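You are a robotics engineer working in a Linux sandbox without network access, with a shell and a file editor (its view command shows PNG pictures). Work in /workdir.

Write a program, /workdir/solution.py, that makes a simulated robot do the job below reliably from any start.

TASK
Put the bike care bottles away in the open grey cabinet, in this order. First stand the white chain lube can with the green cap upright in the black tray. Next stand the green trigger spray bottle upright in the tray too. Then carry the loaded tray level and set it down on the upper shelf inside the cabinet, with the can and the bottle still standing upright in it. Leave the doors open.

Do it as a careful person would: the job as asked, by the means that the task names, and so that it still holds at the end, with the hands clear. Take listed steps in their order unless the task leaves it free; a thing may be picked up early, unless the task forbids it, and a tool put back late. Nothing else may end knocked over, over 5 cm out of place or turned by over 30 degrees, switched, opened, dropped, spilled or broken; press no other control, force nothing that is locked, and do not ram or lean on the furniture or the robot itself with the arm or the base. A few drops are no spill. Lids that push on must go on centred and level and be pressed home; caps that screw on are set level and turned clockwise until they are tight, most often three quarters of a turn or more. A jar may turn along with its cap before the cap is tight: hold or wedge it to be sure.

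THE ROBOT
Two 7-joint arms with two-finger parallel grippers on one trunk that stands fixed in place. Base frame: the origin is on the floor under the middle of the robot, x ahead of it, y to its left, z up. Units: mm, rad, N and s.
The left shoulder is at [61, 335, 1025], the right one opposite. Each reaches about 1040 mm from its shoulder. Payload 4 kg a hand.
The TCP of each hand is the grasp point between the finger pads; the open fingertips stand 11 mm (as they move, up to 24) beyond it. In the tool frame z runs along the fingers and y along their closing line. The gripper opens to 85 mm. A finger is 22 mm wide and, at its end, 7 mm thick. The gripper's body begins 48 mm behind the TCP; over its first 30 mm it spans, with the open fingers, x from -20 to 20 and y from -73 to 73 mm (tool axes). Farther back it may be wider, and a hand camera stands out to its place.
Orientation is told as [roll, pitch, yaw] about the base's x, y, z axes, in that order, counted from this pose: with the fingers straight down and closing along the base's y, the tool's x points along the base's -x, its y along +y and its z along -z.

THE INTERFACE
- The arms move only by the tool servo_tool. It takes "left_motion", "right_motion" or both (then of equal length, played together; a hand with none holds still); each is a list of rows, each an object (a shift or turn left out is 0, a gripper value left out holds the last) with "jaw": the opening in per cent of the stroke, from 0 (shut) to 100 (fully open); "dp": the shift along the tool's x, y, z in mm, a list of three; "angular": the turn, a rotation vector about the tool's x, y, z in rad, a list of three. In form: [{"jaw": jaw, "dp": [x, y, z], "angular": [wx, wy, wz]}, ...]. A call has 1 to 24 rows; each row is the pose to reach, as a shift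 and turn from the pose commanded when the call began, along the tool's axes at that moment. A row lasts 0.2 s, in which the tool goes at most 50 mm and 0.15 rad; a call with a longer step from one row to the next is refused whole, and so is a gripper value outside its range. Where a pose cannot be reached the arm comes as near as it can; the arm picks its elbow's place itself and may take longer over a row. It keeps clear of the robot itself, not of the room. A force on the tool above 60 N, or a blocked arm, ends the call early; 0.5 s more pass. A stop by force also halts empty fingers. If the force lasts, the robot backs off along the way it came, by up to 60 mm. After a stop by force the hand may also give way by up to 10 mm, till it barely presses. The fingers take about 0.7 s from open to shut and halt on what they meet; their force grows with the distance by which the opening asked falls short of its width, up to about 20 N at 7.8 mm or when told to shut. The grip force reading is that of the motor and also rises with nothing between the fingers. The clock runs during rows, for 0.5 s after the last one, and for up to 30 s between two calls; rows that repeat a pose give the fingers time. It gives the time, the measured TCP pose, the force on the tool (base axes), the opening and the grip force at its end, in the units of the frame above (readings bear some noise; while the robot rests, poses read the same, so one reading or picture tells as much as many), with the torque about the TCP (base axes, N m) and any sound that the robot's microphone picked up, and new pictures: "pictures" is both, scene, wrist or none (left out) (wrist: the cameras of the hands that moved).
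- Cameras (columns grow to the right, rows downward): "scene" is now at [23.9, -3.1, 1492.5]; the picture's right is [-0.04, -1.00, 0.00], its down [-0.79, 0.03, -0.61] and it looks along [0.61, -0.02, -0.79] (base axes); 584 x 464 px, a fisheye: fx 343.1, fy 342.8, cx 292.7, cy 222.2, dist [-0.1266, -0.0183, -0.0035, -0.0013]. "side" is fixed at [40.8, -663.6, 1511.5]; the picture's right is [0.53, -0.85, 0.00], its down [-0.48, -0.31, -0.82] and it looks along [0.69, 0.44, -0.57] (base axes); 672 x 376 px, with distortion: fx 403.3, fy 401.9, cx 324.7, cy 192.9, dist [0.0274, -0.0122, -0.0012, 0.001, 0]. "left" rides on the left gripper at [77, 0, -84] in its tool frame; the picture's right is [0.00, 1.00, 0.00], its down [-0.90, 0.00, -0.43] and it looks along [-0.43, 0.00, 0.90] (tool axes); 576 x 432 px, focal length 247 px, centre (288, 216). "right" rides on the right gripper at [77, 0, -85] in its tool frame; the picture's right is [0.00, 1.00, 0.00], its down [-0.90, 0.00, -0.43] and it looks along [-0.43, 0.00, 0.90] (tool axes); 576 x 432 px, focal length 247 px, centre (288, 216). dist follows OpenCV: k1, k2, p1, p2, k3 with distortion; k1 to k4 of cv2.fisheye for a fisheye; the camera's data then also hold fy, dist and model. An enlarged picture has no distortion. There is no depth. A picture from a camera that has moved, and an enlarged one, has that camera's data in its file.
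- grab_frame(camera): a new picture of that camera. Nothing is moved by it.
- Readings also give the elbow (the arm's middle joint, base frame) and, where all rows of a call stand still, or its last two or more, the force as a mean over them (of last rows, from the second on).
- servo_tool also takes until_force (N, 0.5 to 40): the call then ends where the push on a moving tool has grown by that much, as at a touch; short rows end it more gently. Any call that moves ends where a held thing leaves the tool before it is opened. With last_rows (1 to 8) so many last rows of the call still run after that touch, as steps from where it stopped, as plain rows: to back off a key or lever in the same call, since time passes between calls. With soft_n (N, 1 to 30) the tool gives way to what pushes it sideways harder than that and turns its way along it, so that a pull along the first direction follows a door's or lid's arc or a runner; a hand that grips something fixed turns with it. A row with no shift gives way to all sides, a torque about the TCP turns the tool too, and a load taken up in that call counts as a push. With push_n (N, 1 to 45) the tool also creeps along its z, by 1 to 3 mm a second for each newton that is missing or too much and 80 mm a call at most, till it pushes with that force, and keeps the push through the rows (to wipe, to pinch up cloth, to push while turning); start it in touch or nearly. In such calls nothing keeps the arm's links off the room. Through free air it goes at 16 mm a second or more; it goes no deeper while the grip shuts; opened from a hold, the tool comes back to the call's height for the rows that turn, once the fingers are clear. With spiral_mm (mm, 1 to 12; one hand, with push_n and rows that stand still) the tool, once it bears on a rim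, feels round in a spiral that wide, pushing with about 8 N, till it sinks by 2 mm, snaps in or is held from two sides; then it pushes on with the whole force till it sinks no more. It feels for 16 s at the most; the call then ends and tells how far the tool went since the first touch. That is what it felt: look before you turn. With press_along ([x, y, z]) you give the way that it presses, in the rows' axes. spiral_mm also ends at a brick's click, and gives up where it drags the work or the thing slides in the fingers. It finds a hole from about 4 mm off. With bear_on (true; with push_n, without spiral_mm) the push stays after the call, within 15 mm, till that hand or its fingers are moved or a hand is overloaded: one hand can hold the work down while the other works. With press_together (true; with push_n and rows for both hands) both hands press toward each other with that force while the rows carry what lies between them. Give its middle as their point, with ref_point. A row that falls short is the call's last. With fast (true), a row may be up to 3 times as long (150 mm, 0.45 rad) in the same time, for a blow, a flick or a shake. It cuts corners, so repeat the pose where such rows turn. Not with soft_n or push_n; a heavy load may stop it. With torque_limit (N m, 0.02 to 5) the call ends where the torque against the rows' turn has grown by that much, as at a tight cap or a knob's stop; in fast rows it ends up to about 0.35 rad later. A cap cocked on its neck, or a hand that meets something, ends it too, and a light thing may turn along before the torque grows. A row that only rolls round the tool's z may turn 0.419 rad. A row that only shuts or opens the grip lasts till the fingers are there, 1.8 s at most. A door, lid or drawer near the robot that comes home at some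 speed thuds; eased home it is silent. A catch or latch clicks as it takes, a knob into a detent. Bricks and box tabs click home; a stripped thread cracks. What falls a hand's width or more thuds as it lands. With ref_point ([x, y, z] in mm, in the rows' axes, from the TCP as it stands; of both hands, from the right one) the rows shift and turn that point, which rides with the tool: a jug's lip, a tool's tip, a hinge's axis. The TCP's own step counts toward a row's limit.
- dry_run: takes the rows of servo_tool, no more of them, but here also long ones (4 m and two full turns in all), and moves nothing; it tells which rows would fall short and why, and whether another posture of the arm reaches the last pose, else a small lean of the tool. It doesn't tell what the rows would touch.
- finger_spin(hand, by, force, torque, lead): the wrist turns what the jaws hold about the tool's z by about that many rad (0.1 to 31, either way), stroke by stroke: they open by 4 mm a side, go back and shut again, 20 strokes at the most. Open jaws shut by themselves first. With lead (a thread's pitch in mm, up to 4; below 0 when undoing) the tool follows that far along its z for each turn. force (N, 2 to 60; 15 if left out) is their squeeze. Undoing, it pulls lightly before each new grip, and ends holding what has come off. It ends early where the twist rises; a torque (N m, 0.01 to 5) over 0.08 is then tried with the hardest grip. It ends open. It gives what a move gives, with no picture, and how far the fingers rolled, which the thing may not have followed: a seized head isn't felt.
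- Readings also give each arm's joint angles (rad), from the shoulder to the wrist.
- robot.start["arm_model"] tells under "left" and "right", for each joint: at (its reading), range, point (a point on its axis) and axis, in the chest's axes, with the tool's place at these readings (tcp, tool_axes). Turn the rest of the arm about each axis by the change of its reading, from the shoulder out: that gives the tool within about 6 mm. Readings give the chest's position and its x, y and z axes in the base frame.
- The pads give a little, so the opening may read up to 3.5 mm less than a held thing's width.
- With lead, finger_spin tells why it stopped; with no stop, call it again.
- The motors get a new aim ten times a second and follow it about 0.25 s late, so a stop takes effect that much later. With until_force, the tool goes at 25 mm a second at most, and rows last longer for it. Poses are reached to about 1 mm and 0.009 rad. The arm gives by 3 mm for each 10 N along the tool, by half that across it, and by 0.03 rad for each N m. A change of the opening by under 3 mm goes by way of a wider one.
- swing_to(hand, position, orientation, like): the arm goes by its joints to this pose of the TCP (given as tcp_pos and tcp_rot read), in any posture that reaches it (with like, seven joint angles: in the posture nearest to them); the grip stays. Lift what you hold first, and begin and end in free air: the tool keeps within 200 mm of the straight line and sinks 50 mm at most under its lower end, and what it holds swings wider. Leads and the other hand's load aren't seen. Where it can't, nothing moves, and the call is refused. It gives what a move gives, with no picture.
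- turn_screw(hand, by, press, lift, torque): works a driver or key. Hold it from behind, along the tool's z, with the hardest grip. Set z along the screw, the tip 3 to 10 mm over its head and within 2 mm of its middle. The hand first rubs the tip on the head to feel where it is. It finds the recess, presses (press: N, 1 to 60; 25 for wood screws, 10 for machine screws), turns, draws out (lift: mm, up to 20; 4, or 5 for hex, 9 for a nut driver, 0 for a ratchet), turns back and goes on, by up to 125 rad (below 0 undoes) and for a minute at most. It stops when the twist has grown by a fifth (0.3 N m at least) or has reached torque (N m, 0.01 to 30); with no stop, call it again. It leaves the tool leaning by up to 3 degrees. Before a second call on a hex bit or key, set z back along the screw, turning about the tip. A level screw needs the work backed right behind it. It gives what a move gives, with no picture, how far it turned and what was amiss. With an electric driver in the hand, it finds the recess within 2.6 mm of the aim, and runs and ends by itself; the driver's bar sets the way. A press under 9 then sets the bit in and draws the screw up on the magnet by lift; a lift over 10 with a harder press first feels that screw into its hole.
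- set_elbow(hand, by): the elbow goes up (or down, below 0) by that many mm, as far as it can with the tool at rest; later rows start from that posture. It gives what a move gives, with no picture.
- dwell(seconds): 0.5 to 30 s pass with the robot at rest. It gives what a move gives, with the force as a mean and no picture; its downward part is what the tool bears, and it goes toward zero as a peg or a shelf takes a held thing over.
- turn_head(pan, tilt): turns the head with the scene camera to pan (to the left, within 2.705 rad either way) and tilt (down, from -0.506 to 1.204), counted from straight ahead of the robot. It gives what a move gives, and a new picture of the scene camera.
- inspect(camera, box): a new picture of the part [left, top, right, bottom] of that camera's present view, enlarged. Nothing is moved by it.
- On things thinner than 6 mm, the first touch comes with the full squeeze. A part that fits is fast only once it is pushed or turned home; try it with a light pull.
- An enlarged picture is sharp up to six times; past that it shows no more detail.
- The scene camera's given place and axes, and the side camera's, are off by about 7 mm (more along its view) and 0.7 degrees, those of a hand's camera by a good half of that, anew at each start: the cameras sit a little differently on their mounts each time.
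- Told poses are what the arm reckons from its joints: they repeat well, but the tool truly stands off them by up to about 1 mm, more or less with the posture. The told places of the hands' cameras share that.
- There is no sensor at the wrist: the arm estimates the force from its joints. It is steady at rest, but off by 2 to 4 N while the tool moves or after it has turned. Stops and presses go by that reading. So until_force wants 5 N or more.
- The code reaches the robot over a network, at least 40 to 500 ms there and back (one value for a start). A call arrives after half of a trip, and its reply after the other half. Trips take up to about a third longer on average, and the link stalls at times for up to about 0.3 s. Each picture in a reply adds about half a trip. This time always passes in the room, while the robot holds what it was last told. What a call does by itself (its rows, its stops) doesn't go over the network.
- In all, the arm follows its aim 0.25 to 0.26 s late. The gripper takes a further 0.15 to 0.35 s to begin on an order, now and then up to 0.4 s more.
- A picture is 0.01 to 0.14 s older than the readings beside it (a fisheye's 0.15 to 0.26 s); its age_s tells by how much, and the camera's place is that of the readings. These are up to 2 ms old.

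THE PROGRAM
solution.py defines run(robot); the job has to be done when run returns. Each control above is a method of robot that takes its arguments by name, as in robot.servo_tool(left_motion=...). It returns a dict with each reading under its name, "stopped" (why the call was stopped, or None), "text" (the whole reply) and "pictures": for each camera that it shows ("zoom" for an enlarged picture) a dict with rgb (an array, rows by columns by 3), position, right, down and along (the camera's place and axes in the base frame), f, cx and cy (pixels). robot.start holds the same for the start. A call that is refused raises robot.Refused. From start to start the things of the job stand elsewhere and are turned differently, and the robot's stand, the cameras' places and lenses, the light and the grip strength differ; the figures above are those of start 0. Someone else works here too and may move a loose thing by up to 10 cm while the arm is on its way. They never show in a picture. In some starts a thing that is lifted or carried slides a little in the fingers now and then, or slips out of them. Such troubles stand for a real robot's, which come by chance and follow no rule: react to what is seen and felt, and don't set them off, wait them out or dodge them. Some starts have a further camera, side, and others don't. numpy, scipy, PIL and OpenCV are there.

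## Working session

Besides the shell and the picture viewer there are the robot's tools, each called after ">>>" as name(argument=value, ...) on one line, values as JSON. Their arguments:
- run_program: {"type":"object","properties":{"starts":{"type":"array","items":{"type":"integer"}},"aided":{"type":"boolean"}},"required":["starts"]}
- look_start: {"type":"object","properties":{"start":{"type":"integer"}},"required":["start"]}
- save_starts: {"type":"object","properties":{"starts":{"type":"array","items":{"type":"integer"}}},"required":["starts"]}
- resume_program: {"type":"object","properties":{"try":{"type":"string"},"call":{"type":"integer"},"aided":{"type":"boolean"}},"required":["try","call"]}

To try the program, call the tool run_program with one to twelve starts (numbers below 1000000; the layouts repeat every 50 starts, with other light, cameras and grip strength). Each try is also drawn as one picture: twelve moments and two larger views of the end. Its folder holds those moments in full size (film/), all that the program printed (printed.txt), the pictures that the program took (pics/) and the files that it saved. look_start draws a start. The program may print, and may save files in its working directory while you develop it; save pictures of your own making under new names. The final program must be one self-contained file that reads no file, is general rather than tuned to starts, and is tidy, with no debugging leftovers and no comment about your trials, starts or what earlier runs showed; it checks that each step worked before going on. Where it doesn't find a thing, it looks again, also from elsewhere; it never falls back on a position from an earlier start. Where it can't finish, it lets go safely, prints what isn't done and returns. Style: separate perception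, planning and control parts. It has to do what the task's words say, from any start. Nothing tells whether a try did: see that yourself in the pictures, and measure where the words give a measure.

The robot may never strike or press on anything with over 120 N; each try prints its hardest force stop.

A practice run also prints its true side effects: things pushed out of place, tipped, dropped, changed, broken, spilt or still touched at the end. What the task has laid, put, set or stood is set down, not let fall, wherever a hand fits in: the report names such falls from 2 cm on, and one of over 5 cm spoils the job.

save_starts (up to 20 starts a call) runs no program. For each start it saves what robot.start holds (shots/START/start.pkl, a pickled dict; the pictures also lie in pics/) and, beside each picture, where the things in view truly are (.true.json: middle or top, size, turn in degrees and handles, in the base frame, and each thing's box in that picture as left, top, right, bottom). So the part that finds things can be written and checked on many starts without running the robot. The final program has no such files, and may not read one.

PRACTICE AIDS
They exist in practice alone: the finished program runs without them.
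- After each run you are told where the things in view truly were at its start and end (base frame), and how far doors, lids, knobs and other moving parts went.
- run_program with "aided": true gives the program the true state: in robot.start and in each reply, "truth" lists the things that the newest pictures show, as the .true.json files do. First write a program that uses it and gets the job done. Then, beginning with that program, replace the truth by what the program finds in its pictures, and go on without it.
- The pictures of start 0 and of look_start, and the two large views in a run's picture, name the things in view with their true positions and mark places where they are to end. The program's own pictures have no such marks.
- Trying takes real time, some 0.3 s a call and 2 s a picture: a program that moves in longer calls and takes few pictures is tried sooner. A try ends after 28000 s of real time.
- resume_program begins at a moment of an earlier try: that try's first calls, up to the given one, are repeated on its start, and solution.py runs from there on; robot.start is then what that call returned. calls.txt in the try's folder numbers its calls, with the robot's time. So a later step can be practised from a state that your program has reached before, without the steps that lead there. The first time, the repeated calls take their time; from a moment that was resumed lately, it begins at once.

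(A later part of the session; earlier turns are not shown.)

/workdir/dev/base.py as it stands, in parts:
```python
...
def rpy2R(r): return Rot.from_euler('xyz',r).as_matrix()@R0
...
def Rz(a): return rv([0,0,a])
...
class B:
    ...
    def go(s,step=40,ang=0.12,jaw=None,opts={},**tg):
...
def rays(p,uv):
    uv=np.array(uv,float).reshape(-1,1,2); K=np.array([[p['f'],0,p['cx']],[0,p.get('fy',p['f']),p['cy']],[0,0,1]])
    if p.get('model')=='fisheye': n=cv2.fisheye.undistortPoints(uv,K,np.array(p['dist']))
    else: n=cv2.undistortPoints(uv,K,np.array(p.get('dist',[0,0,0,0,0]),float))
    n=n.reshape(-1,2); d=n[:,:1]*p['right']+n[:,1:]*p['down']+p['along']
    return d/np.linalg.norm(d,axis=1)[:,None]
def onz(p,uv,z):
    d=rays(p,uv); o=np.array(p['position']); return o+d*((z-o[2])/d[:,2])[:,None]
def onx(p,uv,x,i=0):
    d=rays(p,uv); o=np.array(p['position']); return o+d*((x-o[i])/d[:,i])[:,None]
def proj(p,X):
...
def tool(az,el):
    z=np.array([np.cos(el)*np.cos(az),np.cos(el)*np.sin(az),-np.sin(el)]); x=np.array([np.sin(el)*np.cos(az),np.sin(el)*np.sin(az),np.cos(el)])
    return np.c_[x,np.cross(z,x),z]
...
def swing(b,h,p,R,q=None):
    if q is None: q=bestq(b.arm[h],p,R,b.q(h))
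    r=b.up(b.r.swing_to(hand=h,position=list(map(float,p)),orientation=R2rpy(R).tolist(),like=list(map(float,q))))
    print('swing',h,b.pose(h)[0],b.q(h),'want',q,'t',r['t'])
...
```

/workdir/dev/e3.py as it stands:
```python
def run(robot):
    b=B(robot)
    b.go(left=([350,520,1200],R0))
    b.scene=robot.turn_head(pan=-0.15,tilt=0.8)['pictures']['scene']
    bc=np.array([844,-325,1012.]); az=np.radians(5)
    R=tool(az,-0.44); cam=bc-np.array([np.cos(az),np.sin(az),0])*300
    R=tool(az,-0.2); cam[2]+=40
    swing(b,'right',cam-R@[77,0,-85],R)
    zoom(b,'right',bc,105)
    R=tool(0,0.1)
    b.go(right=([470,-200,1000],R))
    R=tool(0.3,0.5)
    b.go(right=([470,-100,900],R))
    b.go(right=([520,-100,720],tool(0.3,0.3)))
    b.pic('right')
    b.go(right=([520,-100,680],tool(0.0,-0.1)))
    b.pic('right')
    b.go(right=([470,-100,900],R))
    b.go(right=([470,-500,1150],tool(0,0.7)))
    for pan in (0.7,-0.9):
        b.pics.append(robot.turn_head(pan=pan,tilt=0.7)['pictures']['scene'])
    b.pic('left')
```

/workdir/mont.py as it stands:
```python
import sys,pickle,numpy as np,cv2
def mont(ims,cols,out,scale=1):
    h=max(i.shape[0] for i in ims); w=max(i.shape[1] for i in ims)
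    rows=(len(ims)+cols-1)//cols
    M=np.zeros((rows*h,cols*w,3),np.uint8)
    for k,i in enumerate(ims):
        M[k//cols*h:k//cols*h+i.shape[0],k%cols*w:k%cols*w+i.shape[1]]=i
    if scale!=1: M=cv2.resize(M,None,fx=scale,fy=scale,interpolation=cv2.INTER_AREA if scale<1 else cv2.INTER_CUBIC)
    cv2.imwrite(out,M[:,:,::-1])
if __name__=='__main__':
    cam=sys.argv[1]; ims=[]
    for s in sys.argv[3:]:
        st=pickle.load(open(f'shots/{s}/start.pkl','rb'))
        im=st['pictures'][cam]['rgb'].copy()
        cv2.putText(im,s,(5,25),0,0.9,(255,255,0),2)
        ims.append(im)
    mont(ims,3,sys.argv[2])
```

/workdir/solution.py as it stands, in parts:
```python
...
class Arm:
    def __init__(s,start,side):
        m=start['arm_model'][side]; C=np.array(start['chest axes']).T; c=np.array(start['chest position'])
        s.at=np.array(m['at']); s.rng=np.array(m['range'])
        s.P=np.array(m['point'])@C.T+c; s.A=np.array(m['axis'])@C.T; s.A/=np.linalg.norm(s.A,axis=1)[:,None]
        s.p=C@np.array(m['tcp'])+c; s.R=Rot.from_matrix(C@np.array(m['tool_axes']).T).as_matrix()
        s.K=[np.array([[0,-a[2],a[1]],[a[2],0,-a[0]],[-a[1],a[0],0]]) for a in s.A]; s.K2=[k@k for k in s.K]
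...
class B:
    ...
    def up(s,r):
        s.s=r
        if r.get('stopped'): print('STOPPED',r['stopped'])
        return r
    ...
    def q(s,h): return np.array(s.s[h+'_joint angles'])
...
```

View /workdir/v/a.png

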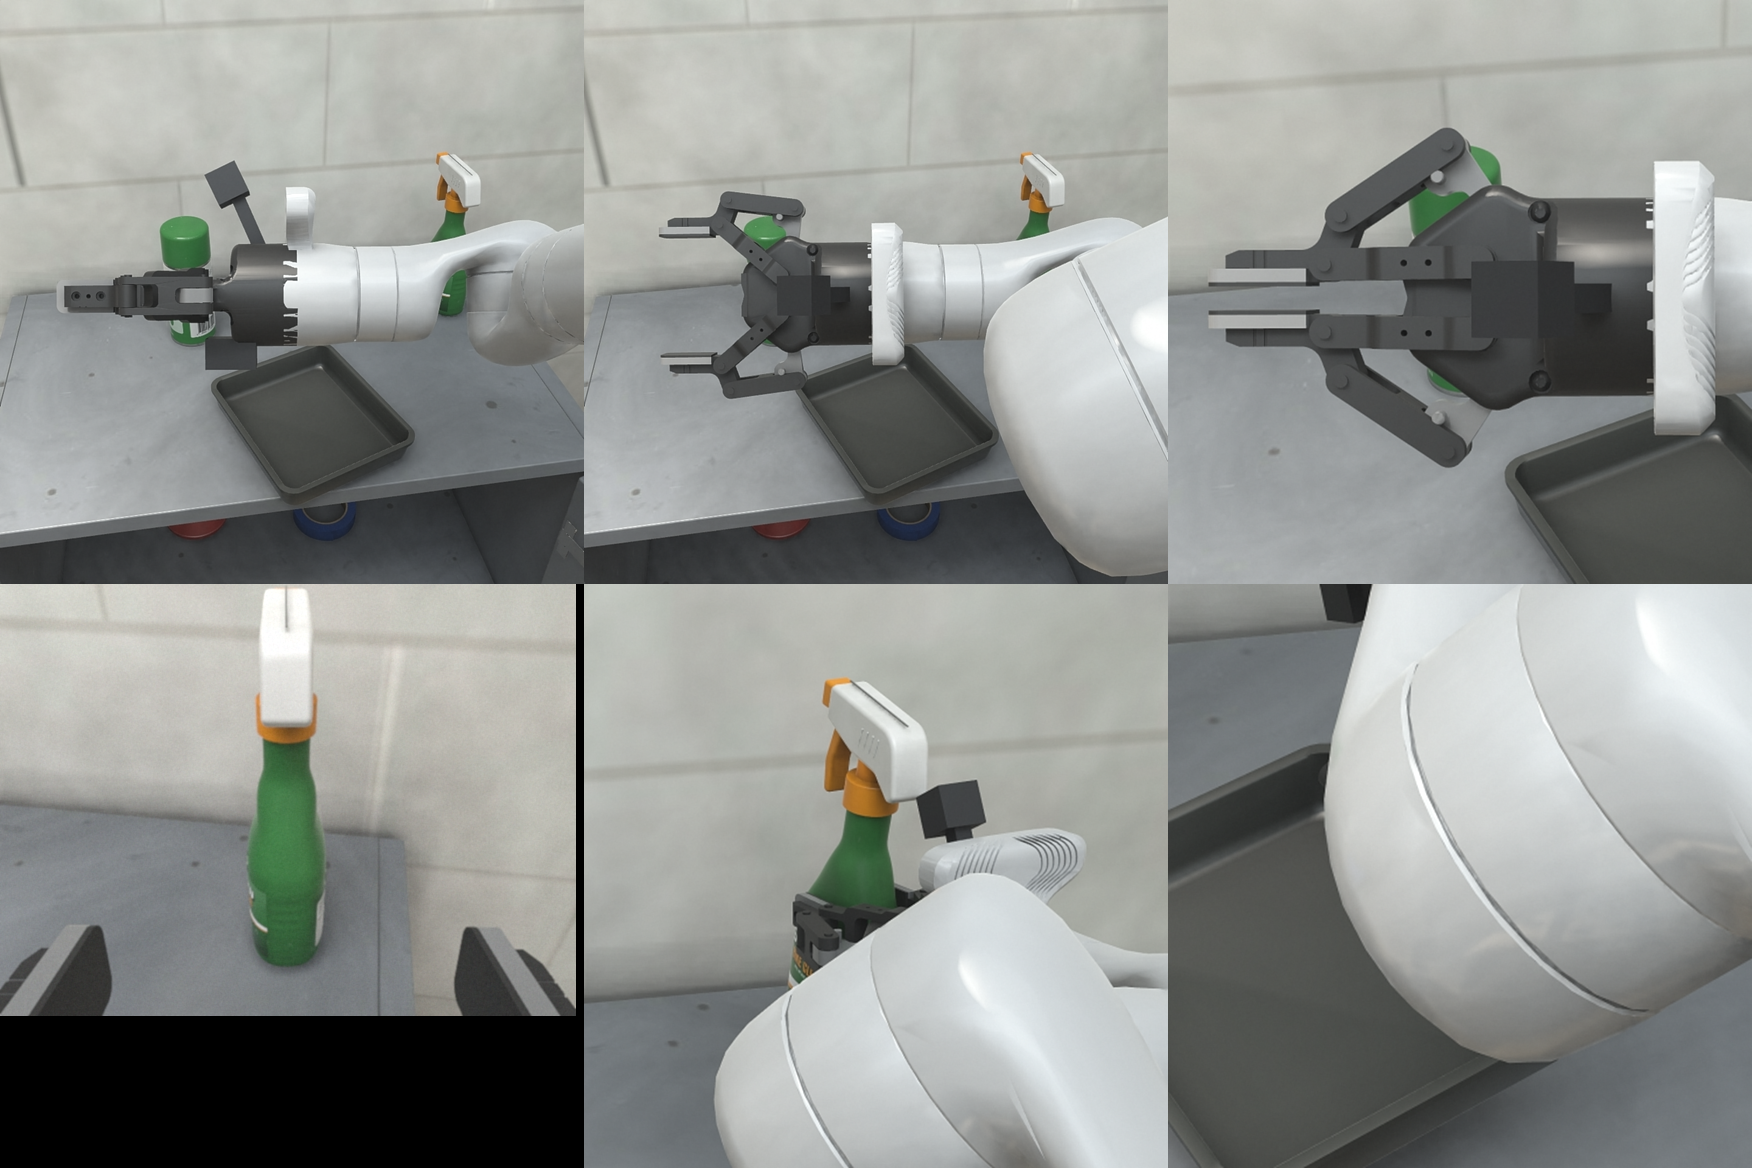

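```bash
cd /workdir/dev && python3 - <<'E'
s=open('e3.py').read()
s=s.replace("    swing(b,'right',cam-R@[77,0,-85],R)\n","    swing(b,'right',[560,-330,1150],tool(0,0.7))\n    R=tool(az,0.0); cam[2]=1100\n    b.go(right=(cam-R@[77,0,-85],R))\n")
open('e3.py','w').write(s)
E
cat base.py e3.py > ../solution.py; rm ../v/a.png
```

```text
(no output)
```

>>> run_program(starts=[22], aided=true)

```text
start 22: the program ran to its end; ended at 37 s after 17 calls; force stops 0; side effects: none; picture: runs/007_start22/film.png
truly, at the start (base frame, mm): chain lube can middle [652.0, 70.0, 981.0], turned 180.0 degrees; gear tray top [645.0, -112.0, 903.0], turned -78.0 degrees; bike cleaner bottle middle [844.0, -325.0, 1012.0], turned -85.0 degrees; gear tray middle [645.0, -112.0, 917.0], turned -78.0 degrees; top garage cabinet shelf top [777.0, -120.0, 482.0], turned -90.0 degrees; grease remover jug middle [790.0, 550.0, 1094.0], turned -90.0 degrees; lid middle [790.0, 550.0, 1220.0], turned -90.0 degrees; top tool cabinet drawer middle [662.0, 750.0, 872.0], slid to 0.0 (shut 0.0, open 375.0); lid middle [652.0, 70.0, 1053.0], turned 180.0 degrees; second tool cabinet drawer middle [662.0, 750.0, 779.0], slid to 0.0 (shut 0.0, open 375.0); microfibre cloth middle [760.0, 879.0, 963.0], its own corners [[929.0, 1044.0, 963.0], [605.0, 1046.0, 964.0], [597.0, 723.0, 963.0], [920.0, 721.0, 965.0]], 100% lying open
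truly, at the end (base frame, mm): chain lube can middle [652.0, 70.0, 981.0], turned 180.0 degrees; gear tray top [645.0, -112.0, 903.0], turned -78.0 degrees; bike cleaner bottle middle [844.0, -325.0, 1012.0], turned -85.0 degrees; gear tray middle [645.0, -112.0, 917.0], turned -78.0 degrees; top garage cabinet shelf top [777.0, -120.0, 482.0], turned -90.0 degrees; bike cleaner bottle trigger middle [841.0, -294.0, 1080.0], turned to -0.0 degrees (shut 0.0, open 20.0); lid middle [652.0, 70.0, 1053.0], turned 180.0 degrees; lid middle [790.0, 550.0, 1220.0], turned -90.0 degrees
truly, parts that move: top tool cabinet drawer slides from 0 (shut) to 375 (open) mm: 0 at the start, 0 to 0 on the way, 0 at the end; second tool cabinet drawer slides from 0 (shut) to 375 (open) mm: 0 at the start, 0 to 0 on the way, 0 at the end; bike cleaner bottle trigger turns from 0 (shut) to 20 (open) degrees: -0 at the start, -0 to -0 on the way, -0 at the end
left at [ 349.2  519.4 1199.3] err 1.2 q [-0.161  0.082  0.483  1.288 -0.04   1.777 -2.506] el [96.0, 342.1, 1443.9] F [-0.3, 1.0, 0.9] T [-0.16, -0.1, -0.01] w 85.2 0.1 t 1.5
swing right [ 559.7 -329.6 1149.8] [ 0.105 -0.089  0.099  1.962  0.021  0.401 -0.01 ] want [ 0.068 -0.089  0.066  1.965  0.017  0.394 -0.013] t 12.2
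right at [ 630.4 -344.2 1023.8] err 1.1 q [ 0.113  0.756  0.367  2.471  0.236 -1.681 -0.232] el [349.1, -303.0, 1329.8] F [-2.4, 2.7, -3.7] T [0.08, -0.05, -0.29] w 85.2 0.0 t 16.6
right at [ 610.2 -325.4 1021.3] err 189.3 q [-0.124  0.747 -0.068  2.532  0.143 -1.695  0.063] el [343.0, -371.0, 1334.2] F [-1.7, 3.0, -2.6] T [0.22, 0.07, -0.48] w 85.2 0.1 t 19.6
right at [ 609.  -322.4 1018.9] err 288.0 q [-0.302  0.78  -0.316  2.529  0.141 -1.667  0.234] el [339.0, -422.9, 1326.0] F [-2.4, 2.2, -2.2] T [0.2, 0.05, -0.49] w 85.2 0.1 t 21.2
right at [ 601.3 -300.   988.7] err 344.7 q [-0.81   1.703 -1.489  2.531  0.105 -1.625  1.63 ] el [340.0, -640.9, 974.9] F [-1.4, 2.6, -3.2] T [0.12, 0.05, -0.31] w 85.2 0.1 t 26.0
STOPPED stopped in row 2 (right hand): the arm was blocked (upper arm on something outside); the commanded pose is now the measured one
right at [ 599.3 -287.9  973.6] err 357.5 q [-0.77   1.77  -1.45   2.529  0.188 -1.663  1.679] el [348.8, -626.1, 947.9] F [-1.9, 3.1, -2.6] T [0.19, 0.01, -0.52] w 85.2 0.1 t 28.7
right at [ 598.7 -286.   972.6] err 237.6 q [-0.764  1.815 -1.485  2.531  0.19  -1.665  1.737] el [347.9, -620.9, 929.0] F [-0.9, 2.3, -2.1] T [0.1, 0.06, -0.35] w 85.2 0.1 t 30.4
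right at [ 599.7 -287.3  973.8] err 305.1 q [-0.766  1.805 -1.497  2.529  0.168 -1.662  1.733] el [347.9, -622.9, 932.9] F [-1.4, 2.1, -3.1] T [0.21, 0.01, -0.3] w 85.2 0.1 t 31.7
```

```bash
cd /workdir; D=$(ls -d runs/*start22|tail -1); python3 -c "
import pickle; from mont import mont
P=pickle.load(open('$D/pics.pkl','rb'))
mont([p['rgb'] for p in P[:6]],3,'v/a.png')"
```

```text
(no output)
```

View /workdir/v/a.png

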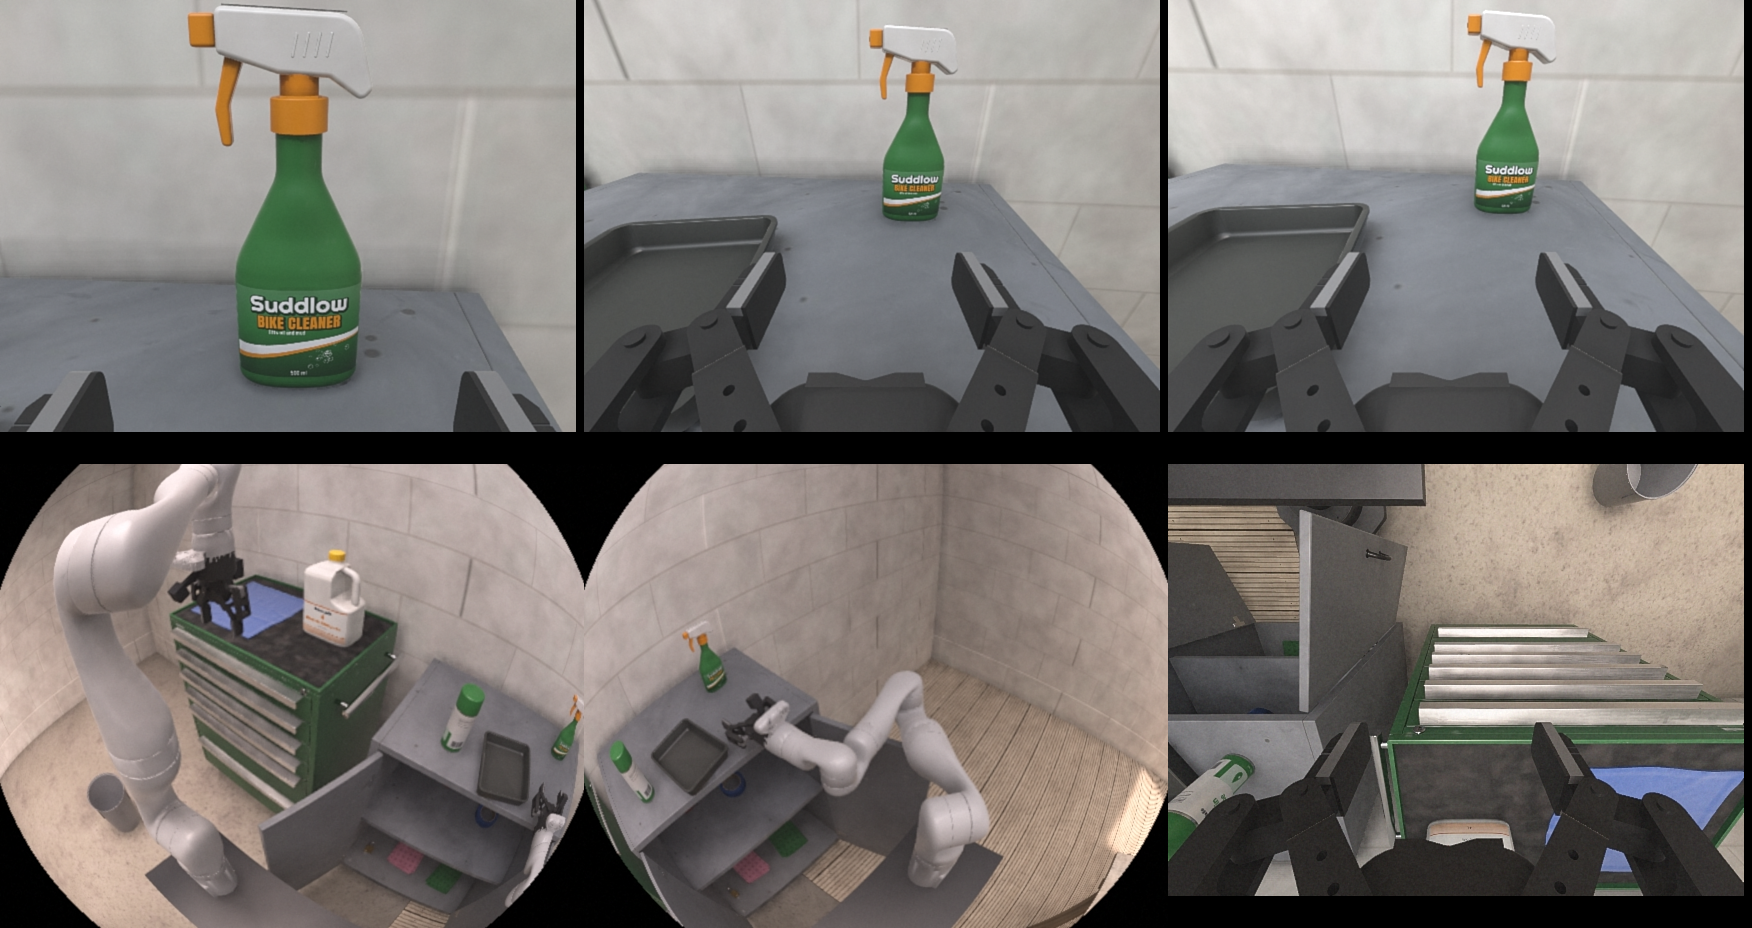

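```bash
cd /workdir; cat > /tmp/m.py <<'E'
import sys; sys.path.insert(0,'dev')
from base import *
P=pickle.load(open('runs/007_start22/pics.pkl','rb'))
p=P[0]; c=np.array([844,-325,900.]); a=np.radians(-85); R=Rz(a+np.pi)  # x toward nozzle
def tl(uv,off=0):
    d=rays(p,uv)@R; o=R.T@(p['position']-c); return (o+d*((off-o[1])/d[:,1])[:,None])[:,[0,2]].round(1)
im=p['rgb'].astype(int); g=(im[...,1]-(im[...,0]+im[...,2])/2>18)&(im[...,1]>im[...,0]+10)
for v in range(138,384,12):
    u=np.nonzero(g[v])[0]; print(tl([(u[0]-.5,v),(u[-1]+.5,v)]).ravel(),end=' ')
print('\ncollar',tl([(271,97),(328,97),(271,131),(328,131)]).tolist(),'stem',tl([(280,75),(319,90)]).tolist())
print('nozzle',tl([(189,14),(214,14),(189,46),(214,46)]).tolist())
print('head',tl([(216,6),(345,11),(362,26),(373,90),(360,97),(330,78),(216,55)]).tolist())
print('trigger',tl([(226,58),(240,61),(216,106),(229,106),(222,143),(233,144)]).tolist())
p=P[5]
print('chest',onz(p,np.array([(1390,742),(1400,838),(1740,742)])-[1168,464],960), 'handle',onz(p,np.array([(1372,745),(1390,835)])-[1168,464],900))
print('door',onz(p,np.array([(1300,512),(1311,512),(1300,710),(1308,710)])-[1168,464],878))
print('plate',onz(p,np.array([(1424,500),(1200,500)])-[1168,464],740),'drawer handle',onz(p,np.array([(1420,703),(1700,703)])-[1168,464],915))
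print(onz(P[3],np.array([(318,685),(396,623),(172,615)])-[0,464],960), onz(P[4],np.array([(935,660)])-[584,464],0))
P=pickle.load(open('runs/004_start0/pics.pkl','rb'))
p=P[1]; print('top thickness',onx(p,[(100,455),(100,467)],onz(p,[(100,455)],900)[0,0]))
p=P[7]; print(onx(p,np.array([(700,1402),(700,1395)])-[584,1168],537.3))
E
python3 /tmp/m.py
```

```text
[  6.6 157.6 -16.7 157.5] [  7.2 151.  -17.9 150.9] [  7.3 144.2 -18.1 144.1] [  8.  137.3 -18.2 137.2] [ 11.1 130.3 -21.3 130.2] [ 14.2 123.2 -24.5 123. ] [ 18.  115.9 -28.3 115.6] [ 21.9 108.4 -32.3 108.1] [ 25.8 100.8 -35.6 100.5] [ 29.2  93.  -39.7  92.7] [ 32.7  85.1 -43.3  84.7] [ 34.4  76.9 -44.3  76.5] [ 34.8  68.6 -45.4  68.2] [ 35.2  60.1 -45.3  59.7] [ 35.   51.4 -45.1  51. ] [ 34.7  42.6 -45.6  42.1] [ 34.5  33.5 -40.   33. ] [ 27.5  24.1 -44.5  23.7] [ -3.8  14.4 -41.6  14.2] [ 23.3   4.8 -26.7   4.5] [ 28.6  -5.2 -38.3  -5.6] 
collar [[9.8, 179.3], [-21.4, 179.1], [10.2, 161.4], [-21.9, 161.3]] stem [[4.8, 190.3], [-16.4, 182.7]]
nozzle [[51.2, 219.2], [38.3, 219.2], [52.5, 204.5], [39.3, 204.4]]
head [[37.1, 222.8], [-29.0, 220.3], [-38.1, 213.5], [-45.9, 182.6], [-39.0, 179.1], [-22.2, 188.7], [38.6, 200.2]]
trigger [[33.4, 198.7], [26.0, 197.2], [40.3, 174.7], [33.1, 174.7], [38.2, 155.0], [31.9, 154.4]]
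chest [[540.292 409.571 960.   ]
 [792.757 401.264 960.   ]
 [541.53  988.823 960.   ]] handle [[597.154 353.16  900.   ]
 [877.157 356.207 900.   ]]
door [[209.822 304.373 878.   ]
 [209.832 319.493 878.   ]
 [529.822 217.255 878.   ]
 [529.85  232.697 878.   ]]
plate [[170.427 461.211 740.   ]
 [170.176  55.775 740.   ]] drawer handle [[492.539 456.283 915.   ]
 [493.41  942.368 915.   ]]
[[ 558.73   433.806  960.   ]
 [1003.16   424.492  960.   ]
 [ 540.317 1084.83   960.   ]] [[  957.32  -1999.028     0.   ]]
top thickness [[528.374 107.202 900.   ]
 [528.374 110.022 884.254]]
[[ 537.3   -375.29   899.869]
 [ 537.3   -387.419  880.453]]
```

```bash
cd /workdir
cat > /tmp/m.py <<'E'
import sys; sys.path.insert(0,'dev'); sys.path.insert(0,'.')
from base import *
from mont import mont
ims=[]
for s in range(8):
    st=pickle.load(open(f'shots/{s}/start.pkl','rb'))
    for h in('left','right'):
        p=st['pictures'][h]; t=np.array(st[h+'_tcp_pos']); R=rpy2R(st[h+'_tcp_rot'])
        if h=='left': print(s,h,R.T@(p['position']-t),R.T@p['along'],p['f'],p['cx'],p['cy'],{k:st['pictures']['scene'][k] for k in('f','cx','cy')},st['pictures']['scene']['rgb'].shape)
        if s<3:
            im=cv2.resize(p['rgb'][240:400,110:470],None,fx=2,fy=2,interpolation=cv2.INTER_CUBIC)
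            for y in(-42.5,42.5,-49,49):
                for x in(-11,11):
                    for z in (11,-26):
                        u=(proj(p,t+R@[x,y,z])[0]-[110,240])*2+0.5; cv2.circle(im,(int(u[0]),int(u[1])),2,(255,0,0),-1)
            ims.append(im)
mont(ims,2,'v/a.png')
E
python3 /tmp/m.py
```

```text
0 left [ 78.2   0.2 -85.8] [-0.43   0.001  0.903] 246.9 288.0 216.0 {'f': 343.1, 'cx': 292.7, 'cy': 222.2} (464, 584, 3)
1 left [ 77.628  -0.67  -85.456] [-0.43   0.002  0.903] 246.9 288.0 216.0 {'f': 343.1, 'cx': 292.7, 'cy': 222.2} (464, 584, 3)
2 left [ 76.1   0.7 -85.5] [-0.43   0.     0.903] 246.9 288.0 216.0 {'f': 343.1, 'cx': 292.7, 'cy': 222.2} (464, 584, 3)
3 left [ 77.554  -1.089 -85.511] [-0.429 -0.     0.903] 246.9 288.0 216.0 {'f': 343.1, 'cx': 292.7, 'cy': 222.2} (464, 584, 3)
4 left [ 78.071   0.144 -85.344] [-0.431 -0.     0.902] 246.9 288.0 216.0 {'f': 343.1, 'cx': 292.7, 'cy': 222.2} (464, 584, 3)
5 left [ 78.1   0.6 -85.3] [-0.432  0.001  0.902] 246.9 288.0 216.0 {'f': 343.1, 'cx': 292.7, 'cy': 222.2} (464, 584, 3)
6 left [ 76.795   1.487 -85.74 ] [-0.429  0.001  0.903] 246.9 288.0 216.0 {'f': 343.1, 'cx': 292.7, 'cy': 222.2} (464, 584, 3)
7 left [ 77.429   0.8   -85.355] [-0.43   0.001  0.903] 246.9 288.0 216.0 {'f': 343.1, 'cx': 292.7, 'cy': 222.2} (464, 584, 3)
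```

View /workdir/v/a.png

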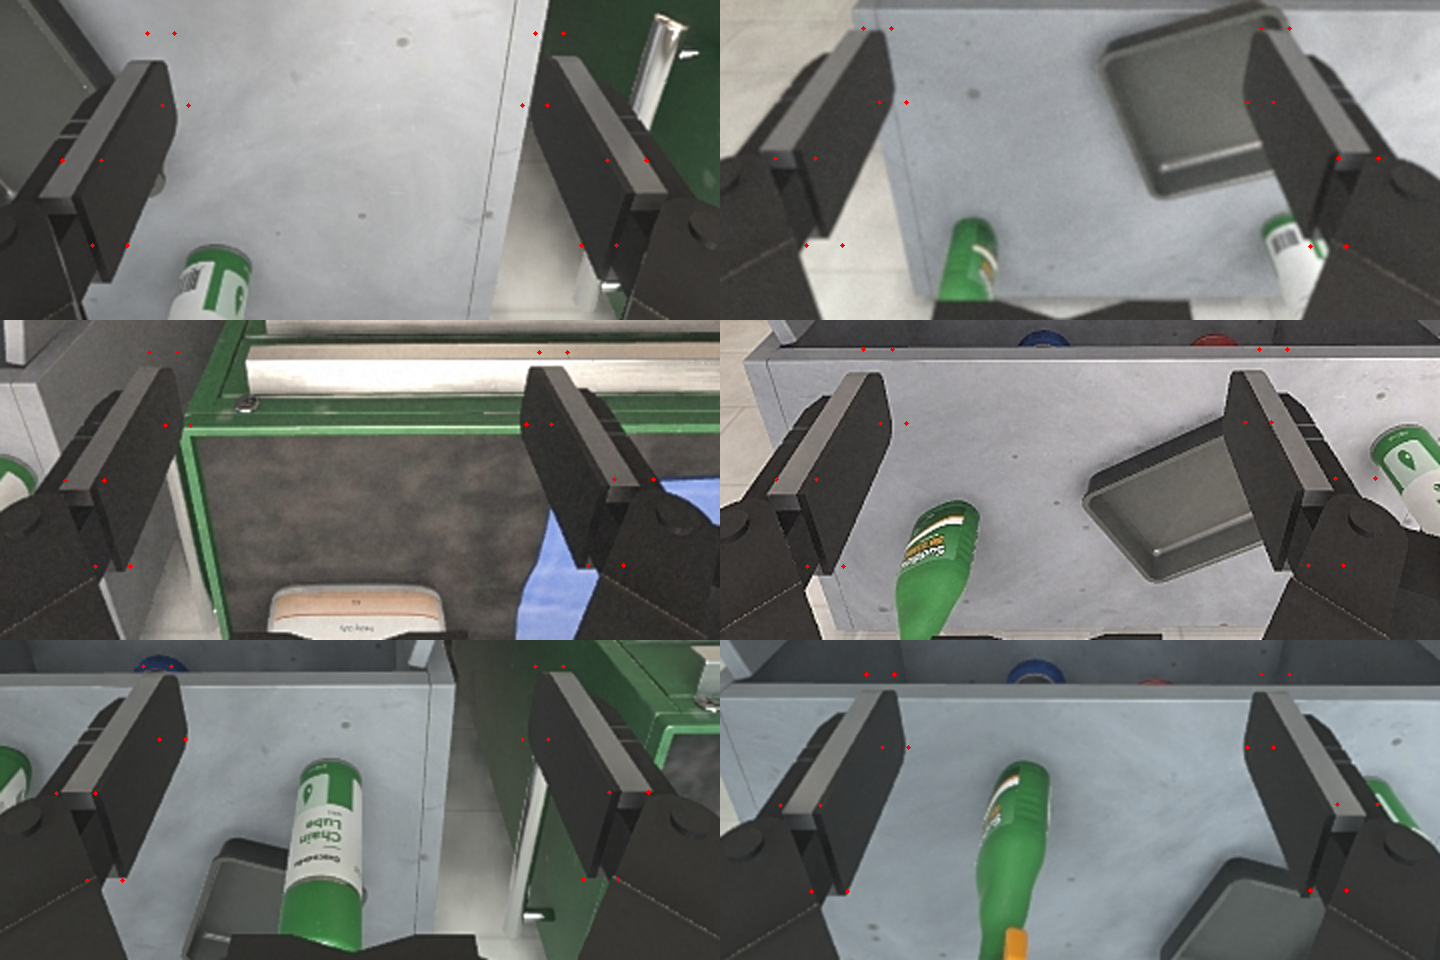

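```bash
mkdir -p /workdir/src && cd /workdir/src && cat > a_head.py <<'E'
"""Stand the lube can and the spray bottle in the tray, then carry the tray to the upper shelf.

The can goes into the front half of the tray and the bottle behind it, so that the load is
balanced between the tray's two short walls. Both hands pinch those walls for the carry.

Parts: shapes, perception, planning, control, job. Units are mm, rad and N; a pose is a 4 x 4
matrix in the base frame, and most geometry works on whole stacks of poses at once.
"""
import itertools
from collections import namedtuple

import cv2
import numpy as np
from scipy.spatial.transform import Rotation

# ======================================================================================
# Geometry and the shapes of things
# ======================================================================================

SIDES = ("left", "right")
DEG = np.pi / 180
TOOL_DOWN = np.diag([-1.0, 1.0, -1.0])      # the tool's axes at orientation [0, 0, 0]

# Cabinet frame: on the floor under the middle of the top's front edge, x into the cabinet.
TOP_Z, TOP_THICK, TOP_DEPTH, TOP_HALF = 900.0, 19.0, 460.0, 375.0
SHELF_Z, SHELF_FRONT, SHELF_HALF = 482.0, 25.0, 345.0
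DOOR_HINGE, DOOR_WIDTH, DOOR_SPLAY, DOOR_Z = (-8.0, 345.0), 335.0, 15 * DEG, 878.0

# Frames of the loose things: the middle of the foot, z up. The tray's y runs along its long
# side; the bottle's x points the way of its nozzle.
TRAY_HALF, TRAY_HEIGHT, TRAY_FLOOR = (85.0, 100.0), 34.0, 3.0
TRAY_WALL, WALL_SLOPE = (77.0, 92.0), 9 * DEG       # where the walls are pinched, and their lean
CAN_RADIUS, CAN_HEIGHT, CAP_Z = 33.0, 176.0, 130.0
BOTTLE_HEIGHT = 225.0
WEIGHT = {"can": 4.0, "bottle": 5.5, "tray": 2.2}
SEAT = {"can": -34.0, "bottle": 38.0}               # where each stands on the tray's x axis


class Failure(Exception):
    """The job cannot be taken any further."""


def shift(x=0.0, y=0.0, z=0.0):
    x, y, z = np.broadcast_arrays(x, y, z)
    pose = np.tile(np.eye(4), x.shape + (1, 1))
    pose[..., :3, 3] = np.stack([x, y, z], -1)
    return pose


def turn(axis, angle):
    """Rotation about the axis 'x', 'y' or 'z'."""
    angle = np.asarray(angle, float)
    i, j = {"x": (1, 2), "y": (2, 0), "z": (0, 1)}[axis]
    pose = np.tile(np.eye(4), angle.shape + (1, 1))
    pose[..., i, i] = pose[..., j, j] = np.cos(angle)
    pose[..., j, i], pose[..., i, j] = np.sin(angle), -np.sin(angle)
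    return pose


def placed(x, y, z, yaw=0.0):
    return shift(x, y, z) @ turn("z", yaw)


def from_parts(position, rotation):
    pose = shift(*np.moveaxis(np.asarray(position, float), -1, 0))
    pose[..., :3, :3] = rotation
    return pose


def inverse(pose):
    return np.linalg.inv(pose)


def origin(pose):
    return pose[..., :3, 3]


def yaw_of(pose):
    return np.arctan2(pose[..., 1, 0], pose[..., 0, 0])


def tilt_of(pose):
    return np.arccos(np.clip(pose[..., 2, 2], -1, 1))


def wrapped(angle, period=2 * np.pi):
    return (angle + period / 2) % period - period / 2


def length(vector):
    return np.linalg.norm(vector, axis=-1)


def unit(vector):
    return vector / (length(vector)[..., None] + 1e-12)


def carried(pose, points):
    """Points (P, 3) of the pose's frame, in the outer frame."""
    return np.asarray(points, float) @ np.swapaxes(pose[..., :3, :3], -1, -2) + pose[..., None, :3, 3]


def rotation_vector(pose):
    rotations = Rotation.from_matrix(pose[..., :3, :3].reshape(-1, 3, 3))
    return rotations.as_rotvec().reshape(pose.shape[:-2] + (3,))


def displacement(move, spin):
    """The pose that is shifted by move and turned by the rotation vector spin."""
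    spin = np.asarray(spin, float)
    matrices = Rotation.from_rotvec(spin.reshape(-1, 3)).as_matrix()
    return from_parts(move, matrices.reshape(spin.shape[:-1] + (3, 3)))


def gap(a, b):
    """The distance and the angle between two poses."""
    step = inverse(a) @ b
    return length(origin(step)), length(rotation_vector(step))


def between(a, b, fractions):
    """Poses at these fractions of the straight way from a to b, along a new first axis."""
    step = inverse(a) @ b
    return a @ displacement(np.multiply.outer(fractions, origin(step)),
                            np.multiply.outer(fractions, rotation_vector(step)))


def pointing(azimuth, dip):
    """The tool's fingers toward an azimuth, dip below level, with its camera on top."""
    return turn("z", azimuth) @ turn("y", np.pi / 2 + np.asarray(dip)) @ turn("z", np.pi)


def grid(*axes):
    """Every combination of the values, as one flat array for each axis."""
    return [a.ravel() for a in np.meshgrid(*axes, indexing="ij")]


def prism(frame, x, y, z, radius=0.0):
    """A box over these ranges of a frame, its upright edges rounded: (pose, half sizes, radius)."""
    ranges = np.array([x, y, z], float)
    return frame @ shift(*ranges.mean(1)), np.abs(ranges[:, 1] - ranges[:, 0]) / 2, radius


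def door_frame(sign):
    """A door's hinge in the cabinet frame, x along the door; sign is +1 for the left one."""
    return placed(DOOR_HINGE[0], sign * DOOR_HINGE[1], 0, np.pi - sign * DOOR_SPLAY)


def furniture_prisms(cabinet):
    """The cabinet, the wall behind it and the room that the tool chest beside it takes up."""
    depth, width = (0, TOP_DEPTH), (-TOP_HALF, TOP_HALF)
    prisms = [prism(cabinet, depth, width, (TOP_Z - TOP_THICK, TOP_Z)),
              prism(cabinet, (SHELF_FRONT, TOP_DEPTH), width, (0, SHELF_Z)),
              prism(cabinet, (TOP_DEPTH + 5, 900), (-2000, 2000), (0, 2500)),
              prism(cabinet, (-50, TOP_DEPTH), (465, 1250), (0, 965)),
              prism(cabinet, (160, 345), (575, 765), (965, 1235))]
    for sign in (1, -1):
        prisms.append(prism(cabinet, depth, (sign * (SHELF_HALF + 5), sign * TOP_HALF), (0, TOP_Z)))
        prisms.append(prism(cabinet @ door_frame(sign), (0, DOOR_WIDTH), (-12, 12), (0, DOOR_Z + 2)))
    return prisms


def thing_prisms(name, pose):
    if name == "tray":
        x, y = TRAY_HALF
        return [prism(pose, (-x, x), (-y, y), (0, TRAY_HEIGHT), 10)]
    if name == "can":
        span = (-CAN_RADIUS, CAN_RADIUS)
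        return [prism(pose, span, span, (0, CAN_HEIGHT), CAN_RADIUS)]
    return [prism(pose, (-40, 40), (-26, 26), (0, 105), 24),
            prism(pose, (-29, 29), (-21, 21), (105, 135), 20),
            prism(pose, (-16, 46), (-16, 16), (135, 190), 14),
            prism(pose, (-41, 58), (-12, 12), (181, BOTTLE_HEIGHT))]


def thing_balls(name):
    """Balls (x, y, z, radius) that fill a thing, in its own frame."""
    if name == "tray":
        x, y = np.array(TRAY_HALF) - 15
        ring = [(u * x, v * y) for u in np.linspace(-1, 1, 6) for v in np.linspace(-1, 1, 7)
                if max(abs(u), abs(v)) == 1]
        return np.array([(u, v, 17, 17) for u, v in ring])
    if name == "can":
        return np.array([(0, 0, z, CAN_RADIUS) for z in (33, 70, 107, 144)])
    return np.array([(x, 0, z, 26) for x in (-14, 14) for z in (26, 55, 82)]
                    + [(0, 0, 120, 23), (0, 0, 160, 17), (40, 0, 170, 12)]
                    + [(x, 0, 208, 17) for x in (-25, 0, 22, 44)], float)


def fingertip_reach(opening):
    """How far the fingertips stand beyond the TCP at an opening."""
    return 24 - 57 * (1 - np.sqrt(1 - ((opening / 2 - 5) / 57) ** 2))


def hand_balls(opening):
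    """Balls (x, y, z, radius) that fill the gripper and its cameras, in the tool frame."""
    tip, half = fingertip_reach(opening), opening / 2
    knee = np.array([half + 19, tip - 48, 16])
    knuckle = np.array([53 + opening / 12, -68 - opening / 3, 15])
    finger = [(half + 6, tip - 11, 12), (half + 8, tip - 30, 14), knee, (knee + knuckle) / 2, knuckle]
    balls = [(0, sign * y, z, r) for y, z, r in finger for sign in (1, -1)]
    balls += [(0, 0, -70, 22), (0, 24, -86, 24), (0, -24, -86, 24), (0, 0, -122, 39),
              (84, 0, -103, 20), (55, 0, -115, 12), (-43, 0, -97, 17), (-43, 0, -116, 17)]
    balls += [(60, y, -159, 23) for y in (-28, 0, 28)]
    return np.array(balls, float)


class Arm:
    """Kinematics of one arm. Joint angles come in stacks (..., 7)."""

    def __init__(self, start, side):
        model = start["arm_model"][side]
        chest = from_parts(start["chest position"], np.array(start["chest axes"]).T)
        self.reading = np.array(model["at"])
        self.low, self.high = np.array(model["range"]).T
        self.points = carried(chest, model["point"])
        self.axes = unit(np.array(model["axis"]) @ chest[:3, :3].T)
        tool_axes = Rotation.from_matrix(np.array(model["tool_axes"]).T).as_matrix()
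        self.tool = chest @ from_parts(model["tcp"], tool_axes)
        self.twists = np.zeros((7, 4, 4))
        self.twists[:, :3, :3] = np.cross(np.eye(3), self.axes[:, None])
        self.twists[:, :3, 3] = np.cross(self.points, self.axes)
        self.upright, points, axes = self.forward(np.zeros(7))
        self.roll_signs = np.sign(axes[::2, 2])
        self.shoulder = np.append(points[0, :2], points[1, 2])
        self.upper, self.fore, self.hand = np.diff(np.append(points[1::2, 2], self.upright[2, 3]))

    def forward(self, joints):
        """The tool's pose, and a point on each joint's axis with its direction."""
        change = (np.asarray(joints) - self.reading)[..., None, None]
        frames = np.eye(4) + np.sin(change) * self.twists + (1 - np.cos(change)) * (self.twists @ self.twists)
        for i in range(1, 7):
            frames[..., i, :, :] = frames[..., i - 1, :, :] @ frames[..., i, :, :]
        turns = frames[..., :3, :3]
        points = (turns @ self.points[..., None])[..., 0] + origin(frames)
        return frames[..., 6, :, :] @ self.tool, points, (turns @ self.axes[..., None])[..., 0]

    def track(self, joints, target, rounds):
        """The least change of the joints that meets the target, and whether it does."""
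        for remaining in range(rounds, -1, -1):
            tool, points, axes = self.forward(joints)
            spin = np.cross(tool[..., :3, :3], target[..., :3, :3], axis=-2).sum(-1) / 2
            error = np.concatenate([(origin(target) - origin(tool)) / 300, spin], -1)
            if not remaining:
                return joints, length(error) < 0.005
            columns = np.concatenate([np.cross(axes, origin(tool)[..., None, :] - points) / 300, axes], -1)
            gram = np.swapaxes(columns, -1, -2) @ columns + 1e-3 * np.eye(6)
            step = (columns @ np.linalg.solve(gram, error[..., None]))[..., 0]
            joints = np.clip(joints + np.clip(step, -0.4, 0.4), self.low, self.high)

    def wrist_reach(self, tool):
        """The vector from the shoulder to the wrist."""
        return origin(tool) - self.hand * tool[..., :3, 2] - self.shoulder

    def postures(self, targets, swivels=np.arange(-100, 101, 20) * DEG):
        """Postures for a stack of targets: the index of each one's target, and its joints."""
        reach = length(self.wrist_reach(targets))
        within = np.flatnonzero((reach > 200) & (reach < self.upper + self.fore - 3))
        index, swivel, flip = grid(within, swivels, [1, -1])
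        wrist, reach = self.wrist_reach(targets)[index], reach[index, None]
        line = wrist / reach
        across = unit(np.cross(line, [0, 0, 1]))
        out = np.cos(swivel)[:, None] * np.cross(across, line) + np.sin(swivel)[:, None] * across
        along = (self.upper ** 2 - self.fore ** 2 + reach ** 2) / (2 * reach)
        elbow = along * line + np.sqrt(self.upper ** 2 - along ** 2) * out
        upper, fore = unit(elbow), unit(wrist - elbow)
        bend_axis = unit(np.cross(upper, fore))
        shoulder_turn = np.stack([np.cross(bend_axis, upper), bend_axis, upper], -1)
        fore_turn = np.stack([np.cross(bend_axis, fore), bend_axis, fore], -1)
        wrist_turn = np.swapaxes(fore_turn, 1, 2) @ targets[index, :3, :3] @ self.upright[:3, :3].T
        joints = np.column_stack([*self.roll_pitch_roll(shoulder_turn, 1), np.arccos((upper * fore).sum(1)),
                                  *self.roll_pitch_roll(wrist_turn, flip)])
        joints[:, ::2] *= self.roll_signs
        keep = self.slack(joints) > 0
        joints, met = self.track(joints[keep], targets[index[keep]], 4)
        return index[keep][met], joints[met]

    @staticmethod
    def roll_pitch_roll(matrix, sign):
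        """Angles about z, y and z that make up the rotation, the middle one with this sign."""
        return (np.arctan2(sign * matrix[:, 1, 2], sign * matrix[:, 0, 2]),
                sign * np.arccos(np.clip(matrix[:, 2, 2], -1, 1)),
                np.arctan2(sign * matrix[:, 2, 1], -sign * matrix[:, 2, 0]))

    def slack(self, joints):
        """How far the posture is from the nearest joint limit, or from a stretched elbow."""
        room = np.minimum(joints - self.low, self.high - joints).min(-1)
        return np.minimum(room, joints[..., 3] - 0.22)

    def balls(self, joints, opening):
        """Centres and radii of balls that fill the arm, from the upper arm out to the hand."""
        tool, points, _ = self.forward(joints)
        weights = np.zeros((len(LINK_BALLS), 7))
        for row, (joint, fraction, _) in zip(weights, LINK_BALLS):
            row[joint], row[min(joint + 2, 6)] = 1 - fraction, fraction
        hand = hand_balls(opening)
        return (np.concatenate([weights @ points, carried(tool, hand[:, :3])], -2),
                np.concatenate([[radius for _, _, radius in LINK_BALLS], hand[:, 3]]))


# Balls along the links: the joint that a link starts at, the fraction of its length, the radius.
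LINK_BALLS = ([(1, f, 50) for f in (0.2, 0.35, 0.5, 0.65, 0.8)] + [(1, 0.92, 58), (3, 0.0, 60)]
              + [(3, f, r) for f, r in ((0.17, 54), (0.34, 46), (0.5, 42), (0.66, 42), (0.83, 48))]
              + [(5, f, r) for f, r in ((0.0, 52), (0.22, 46), (0.45, 41), (0.68, 40), (0.9, 40))])
UPPER_ARM_BALLS = 7

E
cat > /tmp/m.py <<'E'
import pickle,time
exec(open('src/a_head.py').read())
st=pickle.load(open('shots/0/start.pkl','rb'))
for s in SIDES:
    a=Arm(st,s); print(a.shoulder,a.upper,a.fore,a.hand,a.roll_signs)
    T=shift(700,np.array([-200,100.]),1000)@pointing(0.2,0.4)
    t=time.time(); i,q=a.postures(T); print(len(i),time.time()-t, np.round(q[:3],2), gap(a.forward(q)[0],T[i])[0].max())
print(np.round(pointing(0,0.3),2), a.balls(q,40)[0].shape)
E
cd ..; python3 /tmp/m.py
```

```text
[  60.032  329.876 1024.7  ] 420.75534317936103 314.36331874142047 309.49994010387695 [-1.  1.  1.  1.]
43 0.0024449825286865234 [[ 0.77  1.5  -1.77  0.64  2.87  1.67 -1.42]
 [ 0.77  1.5  -1.77  0.65 -0.27 -1.67  1.72]
 [ 0.76  1.41 -1.44  0.64  2.54  1.61 -1.54]] 0.000202033087843573
[  59.768 -330.124 1024.7  ] 420.7090058823669 314.4113917442578 309.499968515109 [ 1. -1. -1. -1.]
43 0.0022258758544921875 [[ 1.02  1.49  1.9   2.12 -2.45  1.46  1.26]
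 [ 1.02  1.49  1.91  2.12  0.69 -1.46 -1.89]
 [ 1.07  1.24  1.67  2.12 -2.42  1.24  1.53]] 7.760687249824026e-06
[[ 0.3   0.    0.96  0.  ]
 [ 0.   -1.    0.    0.  ]
 [ 0.96  0.   -0.3   0.  ]
 [ 0.    0.    0.    1.  ]] (43, 38, 3)
```

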